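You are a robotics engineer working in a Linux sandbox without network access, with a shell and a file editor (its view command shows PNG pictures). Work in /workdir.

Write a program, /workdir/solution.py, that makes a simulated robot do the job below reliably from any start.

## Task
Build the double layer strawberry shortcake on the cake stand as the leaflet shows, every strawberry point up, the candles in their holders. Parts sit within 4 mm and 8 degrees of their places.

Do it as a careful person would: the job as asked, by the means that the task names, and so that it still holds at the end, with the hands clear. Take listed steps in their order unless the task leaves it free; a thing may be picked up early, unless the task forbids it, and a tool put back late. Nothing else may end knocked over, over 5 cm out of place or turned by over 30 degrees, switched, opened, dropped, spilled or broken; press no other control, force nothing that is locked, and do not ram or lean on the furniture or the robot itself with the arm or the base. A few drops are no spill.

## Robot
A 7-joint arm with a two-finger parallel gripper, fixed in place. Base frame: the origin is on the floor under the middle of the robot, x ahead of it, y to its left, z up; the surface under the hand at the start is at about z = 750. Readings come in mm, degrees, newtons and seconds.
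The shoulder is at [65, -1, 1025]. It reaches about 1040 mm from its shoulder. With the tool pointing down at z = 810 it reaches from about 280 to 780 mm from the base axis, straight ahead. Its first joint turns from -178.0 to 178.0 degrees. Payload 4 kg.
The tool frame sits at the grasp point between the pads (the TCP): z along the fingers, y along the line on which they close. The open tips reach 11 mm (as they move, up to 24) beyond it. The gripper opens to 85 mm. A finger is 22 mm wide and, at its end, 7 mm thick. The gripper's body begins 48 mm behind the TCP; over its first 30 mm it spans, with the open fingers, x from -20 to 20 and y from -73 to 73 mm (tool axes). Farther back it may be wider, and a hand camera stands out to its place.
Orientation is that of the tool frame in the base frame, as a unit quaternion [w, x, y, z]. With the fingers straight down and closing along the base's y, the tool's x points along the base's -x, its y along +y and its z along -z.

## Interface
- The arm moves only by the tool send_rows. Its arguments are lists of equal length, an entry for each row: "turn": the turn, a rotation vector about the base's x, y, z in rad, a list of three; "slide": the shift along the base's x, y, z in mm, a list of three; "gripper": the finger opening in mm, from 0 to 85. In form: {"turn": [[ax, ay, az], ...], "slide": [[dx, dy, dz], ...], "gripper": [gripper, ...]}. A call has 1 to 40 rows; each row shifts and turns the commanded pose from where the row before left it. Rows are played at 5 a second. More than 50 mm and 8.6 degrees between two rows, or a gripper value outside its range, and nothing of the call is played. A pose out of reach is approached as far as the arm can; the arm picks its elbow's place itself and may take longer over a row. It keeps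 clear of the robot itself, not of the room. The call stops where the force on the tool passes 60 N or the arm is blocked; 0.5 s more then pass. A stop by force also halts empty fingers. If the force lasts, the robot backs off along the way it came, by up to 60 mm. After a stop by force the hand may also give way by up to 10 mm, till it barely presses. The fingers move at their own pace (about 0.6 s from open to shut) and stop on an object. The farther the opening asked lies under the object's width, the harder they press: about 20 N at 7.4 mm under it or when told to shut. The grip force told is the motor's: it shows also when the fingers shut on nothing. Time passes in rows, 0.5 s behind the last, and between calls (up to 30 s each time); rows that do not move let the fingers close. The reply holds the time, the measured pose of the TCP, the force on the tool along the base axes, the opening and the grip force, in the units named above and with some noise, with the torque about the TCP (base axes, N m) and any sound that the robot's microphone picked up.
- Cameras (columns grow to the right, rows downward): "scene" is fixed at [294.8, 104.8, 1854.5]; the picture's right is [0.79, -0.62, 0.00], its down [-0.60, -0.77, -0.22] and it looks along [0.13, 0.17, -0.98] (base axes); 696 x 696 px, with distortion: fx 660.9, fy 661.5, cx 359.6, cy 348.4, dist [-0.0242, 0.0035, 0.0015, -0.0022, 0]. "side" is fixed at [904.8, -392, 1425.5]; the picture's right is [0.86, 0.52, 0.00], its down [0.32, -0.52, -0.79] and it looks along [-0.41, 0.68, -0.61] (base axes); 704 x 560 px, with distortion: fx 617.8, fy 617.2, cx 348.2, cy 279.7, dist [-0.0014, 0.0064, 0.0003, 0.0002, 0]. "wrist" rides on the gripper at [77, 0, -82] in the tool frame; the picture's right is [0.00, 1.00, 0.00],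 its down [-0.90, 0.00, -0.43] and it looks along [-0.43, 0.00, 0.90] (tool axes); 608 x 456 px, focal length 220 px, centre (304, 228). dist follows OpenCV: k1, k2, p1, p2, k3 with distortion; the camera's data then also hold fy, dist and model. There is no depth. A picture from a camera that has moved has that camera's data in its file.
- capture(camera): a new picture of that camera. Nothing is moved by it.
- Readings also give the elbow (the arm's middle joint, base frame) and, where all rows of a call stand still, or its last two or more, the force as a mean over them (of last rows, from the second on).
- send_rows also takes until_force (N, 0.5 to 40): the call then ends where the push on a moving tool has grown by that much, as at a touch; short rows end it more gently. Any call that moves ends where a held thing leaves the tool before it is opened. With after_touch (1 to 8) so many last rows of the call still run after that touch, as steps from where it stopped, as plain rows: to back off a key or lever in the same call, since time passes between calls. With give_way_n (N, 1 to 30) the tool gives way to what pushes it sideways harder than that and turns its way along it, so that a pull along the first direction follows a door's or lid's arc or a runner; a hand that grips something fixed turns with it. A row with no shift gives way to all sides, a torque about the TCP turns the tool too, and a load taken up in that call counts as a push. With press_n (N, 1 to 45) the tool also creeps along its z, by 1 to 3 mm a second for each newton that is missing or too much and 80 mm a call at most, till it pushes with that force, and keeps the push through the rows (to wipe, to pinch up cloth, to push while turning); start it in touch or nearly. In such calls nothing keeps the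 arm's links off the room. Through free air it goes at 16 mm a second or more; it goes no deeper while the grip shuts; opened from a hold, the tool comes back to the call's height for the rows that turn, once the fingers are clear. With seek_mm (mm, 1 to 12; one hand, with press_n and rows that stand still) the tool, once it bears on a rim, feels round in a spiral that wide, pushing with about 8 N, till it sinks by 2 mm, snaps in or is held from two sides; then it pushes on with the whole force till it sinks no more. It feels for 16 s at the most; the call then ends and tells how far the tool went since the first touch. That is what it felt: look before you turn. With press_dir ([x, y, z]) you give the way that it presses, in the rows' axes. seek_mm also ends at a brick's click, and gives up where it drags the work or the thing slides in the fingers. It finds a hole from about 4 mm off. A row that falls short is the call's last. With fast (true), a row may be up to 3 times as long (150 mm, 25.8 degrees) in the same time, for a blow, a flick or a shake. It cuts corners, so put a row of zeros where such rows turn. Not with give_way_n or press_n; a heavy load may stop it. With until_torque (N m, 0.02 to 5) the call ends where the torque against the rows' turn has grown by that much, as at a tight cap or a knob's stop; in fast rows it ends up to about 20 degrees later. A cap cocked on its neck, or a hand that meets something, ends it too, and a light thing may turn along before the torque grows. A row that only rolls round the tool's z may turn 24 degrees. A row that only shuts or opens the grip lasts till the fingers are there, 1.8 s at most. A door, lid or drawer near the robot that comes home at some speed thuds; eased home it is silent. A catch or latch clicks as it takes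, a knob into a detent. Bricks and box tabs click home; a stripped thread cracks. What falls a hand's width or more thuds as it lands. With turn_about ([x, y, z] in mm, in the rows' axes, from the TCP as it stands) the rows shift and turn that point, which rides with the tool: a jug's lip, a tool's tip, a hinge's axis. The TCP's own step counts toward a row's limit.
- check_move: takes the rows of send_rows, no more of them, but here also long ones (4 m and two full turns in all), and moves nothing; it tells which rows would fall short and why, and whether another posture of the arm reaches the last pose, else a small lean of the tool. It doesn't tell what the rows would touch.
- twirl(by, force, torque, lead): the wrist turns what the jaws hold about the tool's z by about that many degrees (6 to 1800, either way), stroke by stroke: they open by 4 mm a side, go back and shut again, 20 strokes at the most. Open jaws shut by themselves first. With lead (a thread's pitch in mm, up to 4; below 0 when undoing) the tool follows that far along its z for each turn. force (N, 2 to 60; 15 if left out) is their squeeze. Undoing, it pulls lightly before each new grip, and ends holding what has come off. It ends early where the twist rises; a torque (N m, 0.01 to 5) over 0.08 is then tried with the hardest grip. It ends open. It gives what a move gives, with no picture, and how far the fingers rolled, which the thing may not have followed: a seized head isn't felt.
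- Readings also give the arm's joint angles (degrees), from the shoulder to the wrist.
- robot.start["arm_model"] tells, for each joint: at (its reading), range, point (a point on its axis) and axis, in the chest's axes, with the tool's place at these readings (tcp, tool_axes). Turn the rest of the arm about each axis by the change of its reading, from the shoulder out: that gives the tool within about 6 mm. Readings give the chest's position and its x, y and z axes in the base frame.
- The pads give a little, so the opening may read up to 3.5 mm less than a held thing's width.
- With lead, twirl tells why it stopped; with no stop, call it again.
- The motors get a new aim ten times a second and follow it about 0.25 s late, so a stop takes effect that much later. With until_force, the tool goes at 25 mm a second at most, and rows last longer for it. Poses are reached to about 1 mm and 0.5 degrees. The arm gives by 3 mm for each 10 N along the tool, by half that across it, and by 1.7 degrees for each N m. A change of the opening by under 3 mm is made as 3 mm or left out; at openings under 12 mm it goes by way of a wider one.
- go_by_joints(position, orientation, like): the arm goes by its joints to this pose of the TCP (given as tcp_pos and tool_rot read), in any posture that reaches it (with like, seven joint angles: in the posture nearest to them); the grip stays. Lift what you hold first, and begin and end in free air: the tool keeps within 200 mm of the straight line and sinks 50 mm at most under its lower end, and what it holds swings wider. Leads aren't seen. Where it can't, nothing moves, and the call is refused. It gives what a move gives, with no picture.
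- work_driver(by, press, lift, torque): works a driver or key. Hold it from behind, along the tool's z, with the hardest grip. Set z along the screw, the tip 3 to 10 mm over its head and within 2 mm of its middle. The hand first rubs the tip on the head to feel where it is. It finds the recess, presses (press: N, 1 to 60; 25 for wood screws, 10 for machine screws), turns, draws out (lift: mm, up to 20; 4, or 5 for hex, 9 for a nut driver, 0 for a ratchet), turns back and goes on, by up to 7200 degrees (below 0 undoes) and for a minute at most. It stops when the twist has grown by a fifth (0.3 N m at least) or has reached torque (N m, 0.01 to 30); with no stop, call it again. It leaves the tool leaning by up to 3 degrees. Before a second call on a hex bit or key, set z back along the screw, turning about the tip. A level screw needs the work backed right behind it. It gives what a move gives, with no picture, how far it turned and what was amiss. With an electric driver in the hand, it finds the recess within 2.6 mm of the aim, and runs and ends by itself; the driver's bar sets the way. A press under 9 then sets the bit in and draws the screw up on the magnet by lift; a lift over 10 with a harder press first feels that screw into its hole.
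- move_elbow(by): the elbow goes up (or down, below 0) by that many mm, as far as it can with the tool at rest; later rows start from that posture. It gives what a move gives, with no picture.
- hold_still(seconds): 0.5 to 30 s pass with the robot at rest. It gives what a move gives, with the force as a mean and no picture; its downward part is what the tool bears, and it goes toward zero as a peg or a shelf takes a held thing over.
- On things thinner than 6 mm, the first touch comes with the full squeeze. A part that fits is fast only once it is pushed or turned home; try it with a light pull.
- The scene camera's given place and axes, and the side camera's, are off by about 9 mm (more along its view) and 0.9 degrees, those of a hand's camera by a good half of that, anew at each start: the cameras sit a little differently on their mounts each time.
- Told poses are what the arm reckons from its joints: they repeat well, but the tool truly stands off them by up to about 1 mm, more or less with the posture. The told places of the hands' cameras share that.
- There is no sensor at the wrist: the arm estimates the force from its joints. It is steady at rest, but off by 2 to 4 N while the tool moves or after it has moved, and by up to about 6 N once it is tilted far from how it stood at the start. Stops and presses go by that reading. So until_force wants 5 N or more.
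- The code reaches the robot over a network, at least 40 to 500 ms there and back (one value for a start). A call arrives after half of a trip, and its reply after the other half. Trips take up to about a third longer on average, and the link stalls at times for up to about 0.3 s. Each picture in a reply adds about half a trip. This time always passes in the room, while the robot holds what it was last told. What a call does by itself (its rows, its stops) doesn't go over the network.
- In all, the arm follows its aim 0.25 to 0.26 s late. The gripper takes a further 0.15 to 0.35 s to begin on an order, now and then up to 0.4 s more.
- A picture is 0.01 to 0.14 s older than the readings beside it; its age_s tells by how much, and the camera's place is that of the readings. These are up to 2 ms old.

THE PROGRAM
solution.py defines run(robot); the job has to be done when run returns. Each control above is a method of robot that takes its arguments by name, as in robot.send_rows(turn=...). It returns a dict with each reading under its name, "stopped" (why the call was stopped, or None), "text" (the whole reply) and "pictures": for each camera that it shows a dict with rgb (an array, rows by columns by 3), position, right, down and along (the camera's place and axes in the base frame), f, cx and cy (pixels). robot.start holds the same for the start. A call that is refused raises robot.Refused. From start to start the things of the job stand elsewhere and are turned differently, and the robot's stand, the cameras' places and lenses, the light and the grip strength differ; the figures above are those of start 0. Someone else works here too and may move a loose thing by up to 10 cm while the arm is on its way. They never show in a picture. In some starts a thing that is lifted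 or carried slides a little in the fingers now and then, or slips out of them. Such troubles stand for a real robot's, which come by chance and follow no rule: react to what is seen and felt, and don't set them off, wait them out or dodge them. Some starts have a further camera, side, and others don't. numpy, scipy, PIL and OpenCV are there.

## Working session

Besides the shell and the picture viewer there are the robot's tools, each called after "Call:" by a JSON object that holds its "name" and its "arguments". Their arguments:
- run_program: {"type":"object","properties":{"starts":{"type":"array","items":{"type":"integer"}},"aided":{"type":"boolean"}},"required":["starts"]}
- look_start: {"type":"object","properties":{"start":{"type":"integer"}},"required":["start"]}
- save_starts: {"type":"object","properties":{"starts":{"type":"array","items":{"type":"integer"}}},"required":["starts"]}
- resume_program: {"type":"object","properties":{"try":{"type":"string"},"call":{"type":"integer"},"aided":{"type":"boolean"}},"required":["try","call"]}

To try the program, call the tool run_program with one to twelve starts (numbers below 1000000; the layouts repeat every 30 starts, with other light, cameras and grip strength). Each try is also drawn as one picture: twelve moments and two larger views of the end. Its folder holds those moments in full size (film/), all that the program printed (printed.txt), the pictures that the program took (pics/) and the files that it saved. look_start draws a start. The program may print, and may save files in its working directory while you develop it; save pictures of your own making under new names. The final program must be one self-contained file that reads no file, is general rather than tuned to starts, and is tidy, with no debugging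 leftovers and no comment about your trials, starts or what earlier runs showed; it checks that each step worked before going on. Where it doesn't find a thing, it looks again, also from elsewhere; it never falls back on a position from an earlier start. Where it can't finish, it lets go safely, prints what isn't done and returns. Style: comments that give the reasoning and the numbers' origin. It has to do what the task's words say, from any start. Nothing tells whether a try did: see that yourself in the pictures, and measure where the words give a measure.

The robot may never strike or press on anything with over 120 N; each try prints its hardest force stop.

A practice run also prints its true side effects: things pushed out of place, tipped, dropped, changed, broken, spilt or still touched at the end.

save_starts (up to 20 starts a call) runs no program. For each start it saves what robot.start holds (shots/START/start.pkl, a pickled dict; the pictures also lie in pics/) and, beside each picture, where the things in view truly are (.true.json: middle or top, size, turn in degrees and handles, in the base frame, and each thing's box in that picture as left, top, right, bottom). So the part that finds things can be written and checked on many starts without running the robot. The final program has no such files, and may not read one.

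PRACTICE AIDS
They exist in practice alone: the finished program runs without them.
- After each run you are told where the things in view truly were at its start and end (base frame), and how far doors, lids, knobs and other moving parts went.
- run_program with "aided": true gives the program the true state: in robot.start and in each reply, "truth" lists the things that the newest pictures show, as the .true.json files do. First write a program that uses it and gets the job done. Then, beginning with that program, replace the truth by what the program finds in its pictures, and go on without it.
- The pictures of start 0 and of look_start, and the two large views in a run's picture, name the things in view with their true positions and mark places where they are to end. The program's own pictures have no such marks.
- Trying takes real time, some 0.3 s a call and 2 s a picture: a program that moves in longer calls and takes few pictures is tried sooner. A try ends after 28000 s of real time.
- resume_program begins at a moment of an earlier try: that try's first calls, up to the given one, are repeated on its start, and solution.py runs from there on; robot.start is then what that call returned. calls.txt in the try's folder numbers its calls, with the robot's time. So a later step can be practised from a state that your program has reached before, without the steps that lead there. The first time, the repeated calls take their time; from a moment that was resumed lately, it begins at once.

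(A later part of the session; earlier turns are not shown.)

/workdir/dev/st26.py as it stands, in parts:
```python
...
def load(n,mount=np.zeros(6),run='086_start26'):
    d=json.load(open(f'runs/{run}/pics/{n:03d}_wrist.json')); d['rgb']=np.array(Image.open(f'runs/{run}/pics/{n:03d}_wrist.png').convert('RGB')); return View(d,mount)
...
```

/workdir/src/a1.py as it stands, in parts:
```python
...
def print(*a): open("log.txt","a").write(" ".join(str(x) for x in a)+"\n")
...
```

View /tmp/last12c.png

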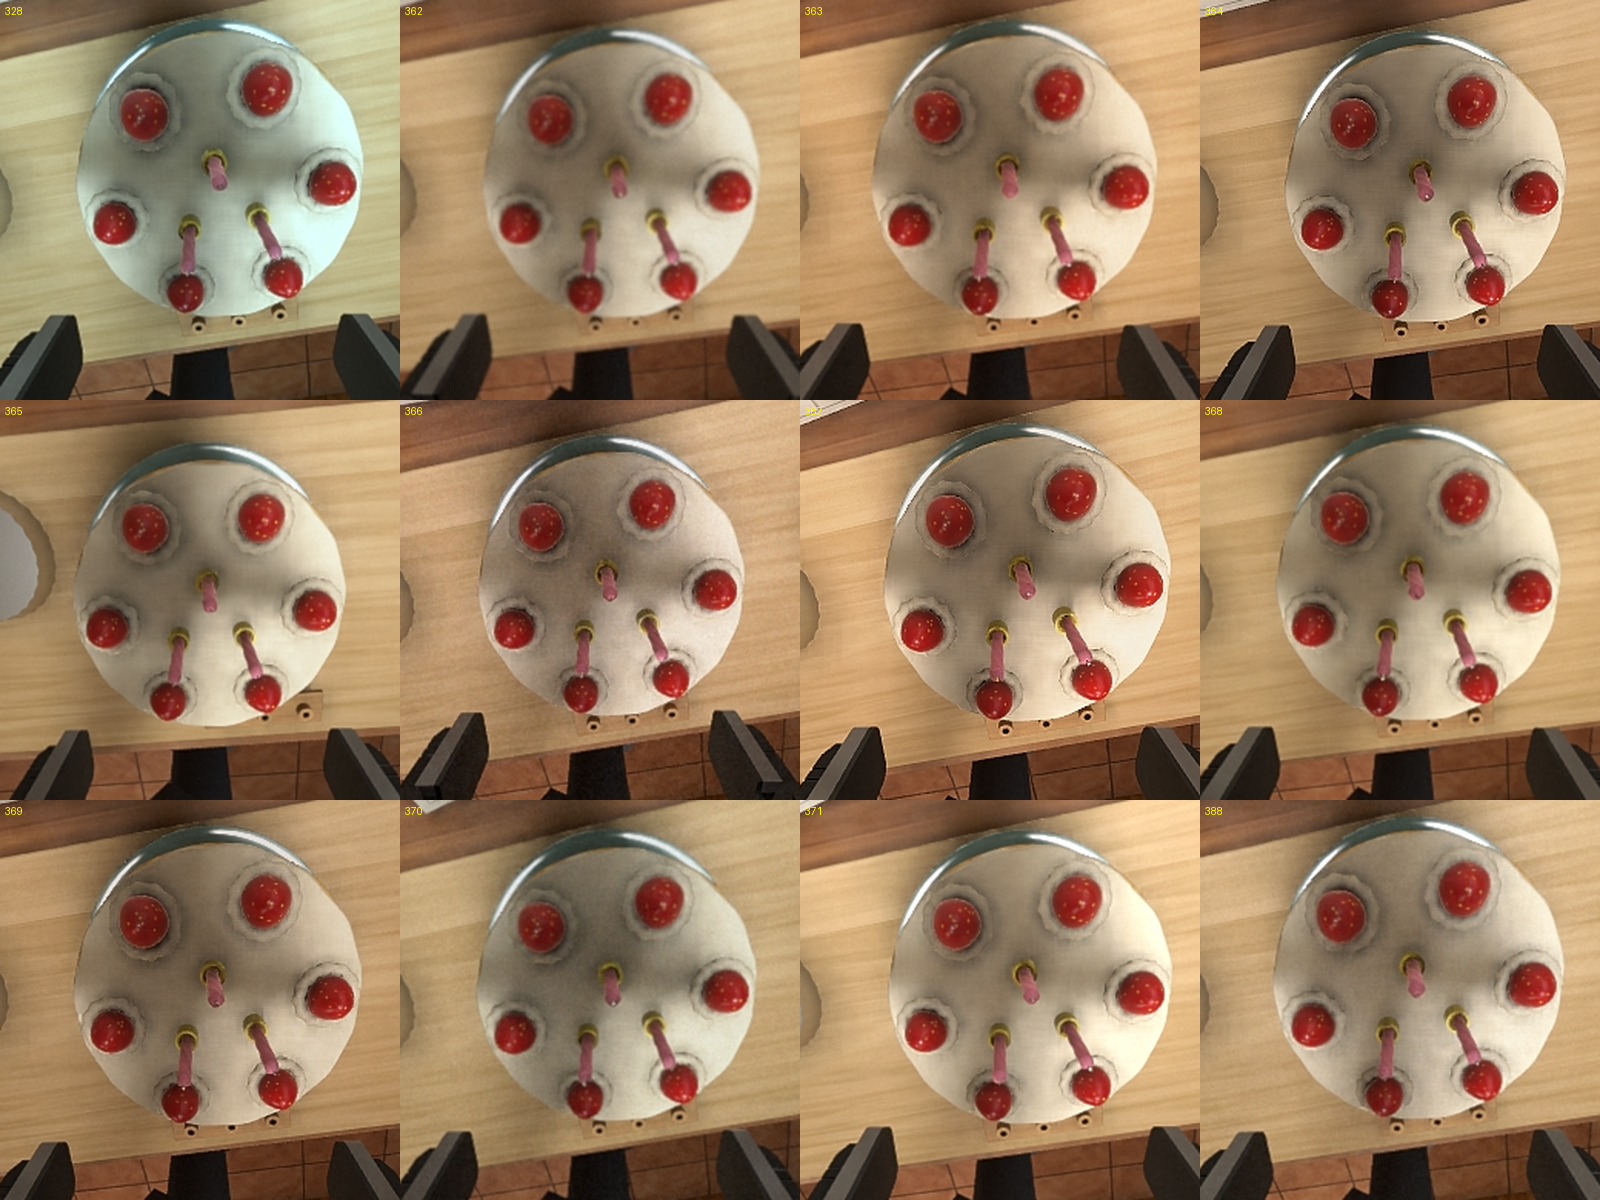

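```bash
cd /workdir; python - <<'E'
import glob,json,numpy as np
from PIL import Image,ImageDraw
for d in sorted(glob.glob('runs/102_*')):
    F=sorted(glob.glob(d+'/pics/*_wrist.json')); z=[json.load(open(f))['position'] for f in F]
    # pictures taken over the board (picks) between the first berry and the end
    print(d[-3:],len(F),''.join('C' if np.hypot(p[0]-z[-1][0],p[1]-z[-1][1])<190 else 'b' for p in z))
for s in ('367','371'):
    F=sorted(glob.glob(f'runs/102_start{s}/pics/*_wrist.png'))
    sel=F[14:50] 
    M=Image.new('RGB',(12*150,3*150))
    for i,f in enumerate(sel):
        im=Image.open(f).convert('RGB').crop((194,120,414,340)).resize((150,150),Image.LANCZOS)
        ImageDraw.Draw(im).text((3,3),f[-13:-10],fill=(255,255,0)); M.paste(im,((i%12)*150,(i//12)*150))
    M.save(f'/tmp/s{s}.png')
A=Image.new('RGB',(1800,900)); A.paste(Image.open('/tmp/s367.png'),(0,0)); A.paste(Image.open('/tmp/s371.png'),(0,450)); A.save('/tmp/sboth.png')
E
cmp solution.py runs/102_start371/solution.py && echo same; grep -c "development\|pickle\|open(" solution.py
```

```text
328 85 bCCbbbbbbbCbbCCCCCbCCCCCCbbCCCbCCbCCbCCbCCbCCbCCCbCCCbCCbCCbCCCbCCCbCCbCCCbCCCCCCCCCC
362 75 bCCbbbbbbbCbbCCCCCbCCbCCbCCbCCbCCbCCbCCbCCCbCbCCbCCbCCbCCbCCbCCCCCCCCCbCCCC
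363 78 bCCbbbbbbbCbbCCCCbbCCCbCCbCCbCCbCCbCCbCCbCCCbCCCbCCbCCbCCbCCbCCbCCCbCCCCCCCCCC
364 80 bCCbbbbbbbCbbCCCCbCCbCCbCCbbbbCbCCbCCbCCbCCbCCCbCCbCCbCCbCCbCCbCCbCCCbCCCCCCCCCC
365 78 bCCbbbbbbbCbbCCCCbCCbCCbCCbCCbCCCCCCCCCbCCCbCCCCbCCbCCbCCbCCbCCbCCCbCCbCCbCCCC
366 79 bCCbbbbbbbCbbCCCCbCCbCCbCCbCCbCCbCCbCCbCCCbCCbCCCbCCbCCbCCbCCbCCCCCCbCCCCCCCCCC
367 86 bCCbbbbbbbCbbCCCCbCCCbCCbCCCCbCCbbbbbbbCCbCCbCCbCCCbCCbCCbCCbCCbCCbCCbCCCbCCCCbCCCCCCC
368 85 bCCbbbbbbbCbbCCCCbCCbCCCCbbCCbCCbCCCbCCbbbCbCCCbCCCbCCCbCCbCCbCCbCCbCCbCCCbCCCCCCCCCC
369 81 bCCbbbbbbbCbbCCCCCbCCCbCCbCCbCCbbCCbCCbCCCCCbCCCbCCbCCbCCbCCbCCbCCbCCCbCCCCCCCCCC
370 81 bCCbbbbbbbCbbCCCCCbCCbbCCbCCbCCbCCbCCbCCbCCCbCCCbCCCbCCbCCbCCbCCCCbCCCbCCCCCCCCCC
371 82 bCCbbbbbbbCbbCCCCCbCCbCCbCCbCCbCCbbbbbbCCbCCbCCCbCCCbCCbCCbCCbCCbCCbCCCbCCCCCCCCCC
388 77 bCCbbbbbbbCbbCCCCbCCbCCbCCbCCbCCbCCbCCbCCCbbbbCbCCbCCbCCbCCbCCbCCCbCCCCCCCCCC
same
0
```

View /tmp/sboth.png

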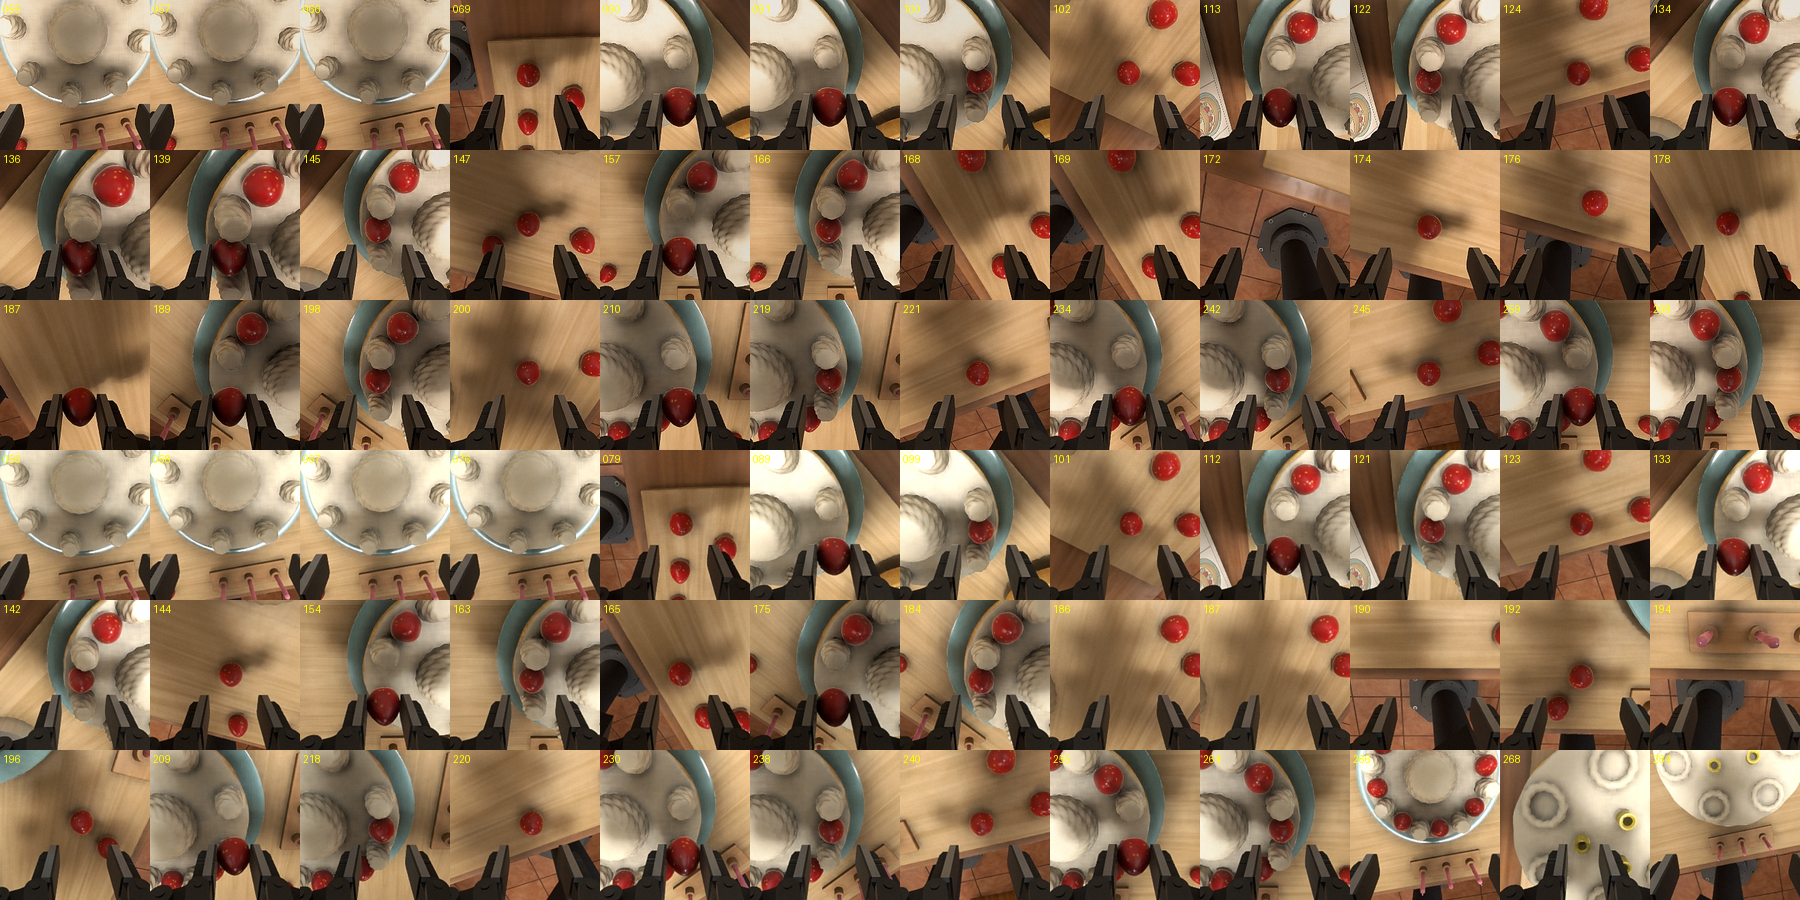

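```bash
cd /workdir; python - <<'E'
import glob
from PIL import Image,ImageDraw
rows=[('364',24),('368',36),('388',40),('367',72),('328',17),('365',30)]
M=Image.new('RGB',(11*160,len(rows)*160))
for r,(s,a) in enumerate(rows):
    F=sorted(glob.glob(f'runs/102_start{s}/pics/*_wrist.png'))[a:a+11]
    for i,f in enumerate(F):
        im=Image.open(f).convert('RGB').crop((194,120,414,340)).resize((160,160),Image.LANCZOS)
        ImageDraw.Draw(im).text((3,3),s+':'+f[-13:-10],fill=(255,255,0)); M.paste(im,(i*160,r*160))
M.save('/tmp/sx.png')
E
```

```text
(no output)
```

View /tmp/sx.png

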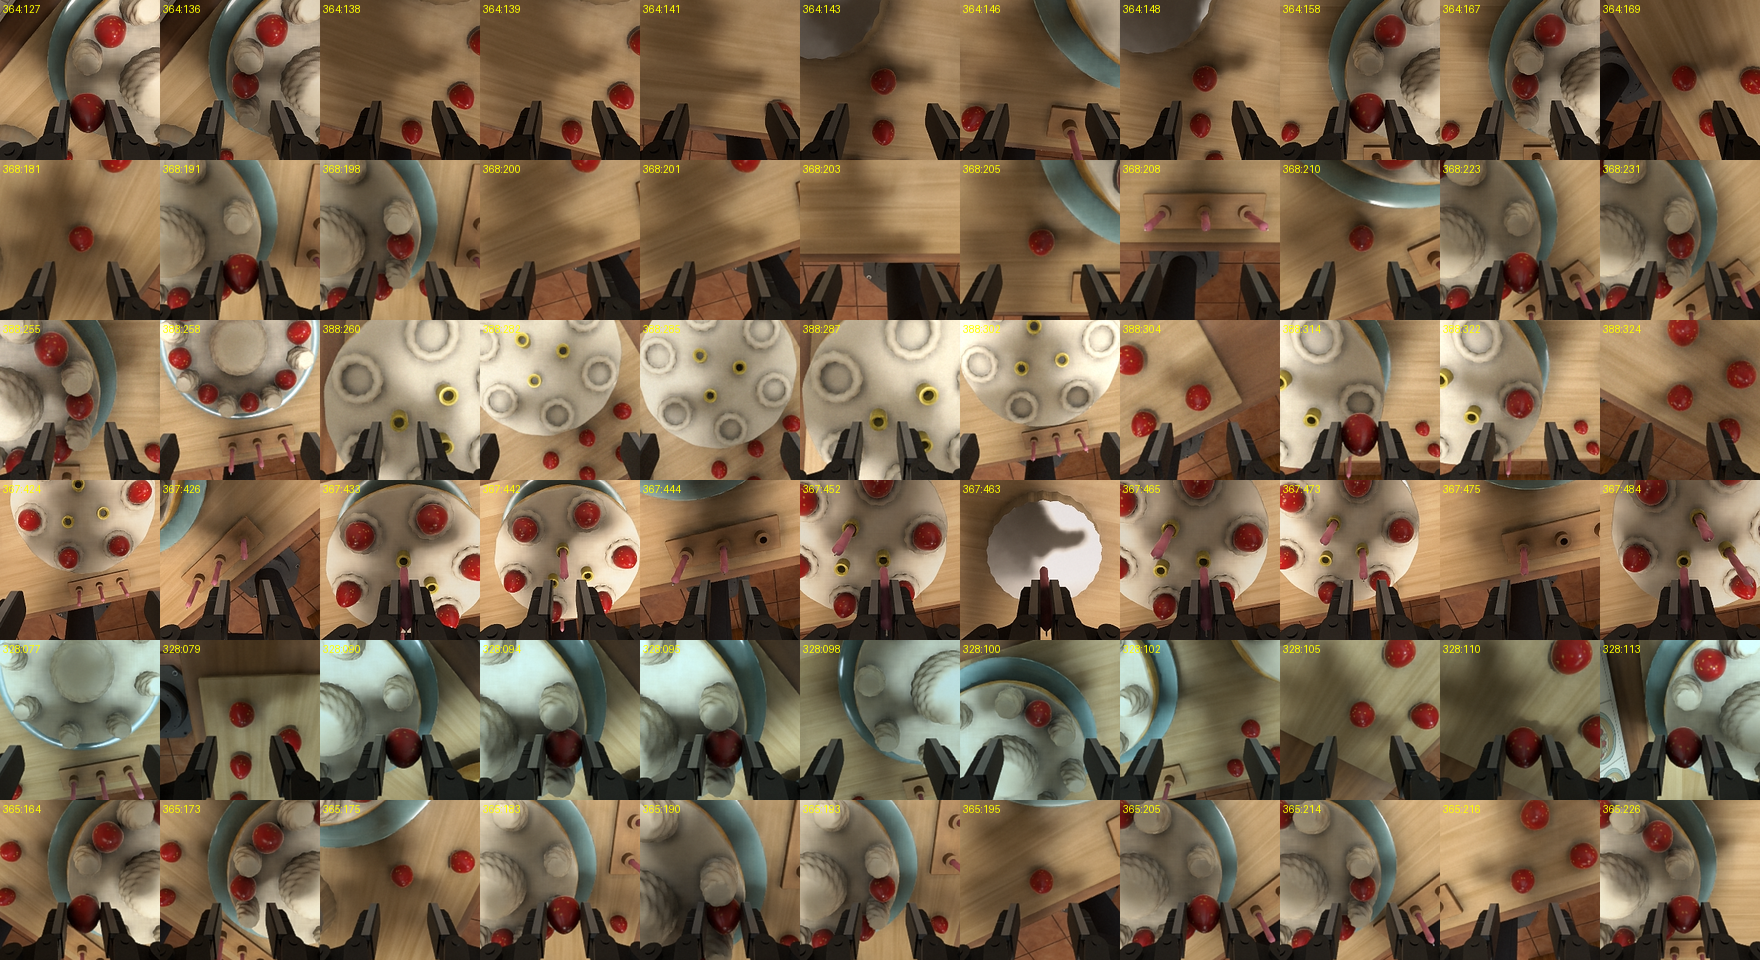

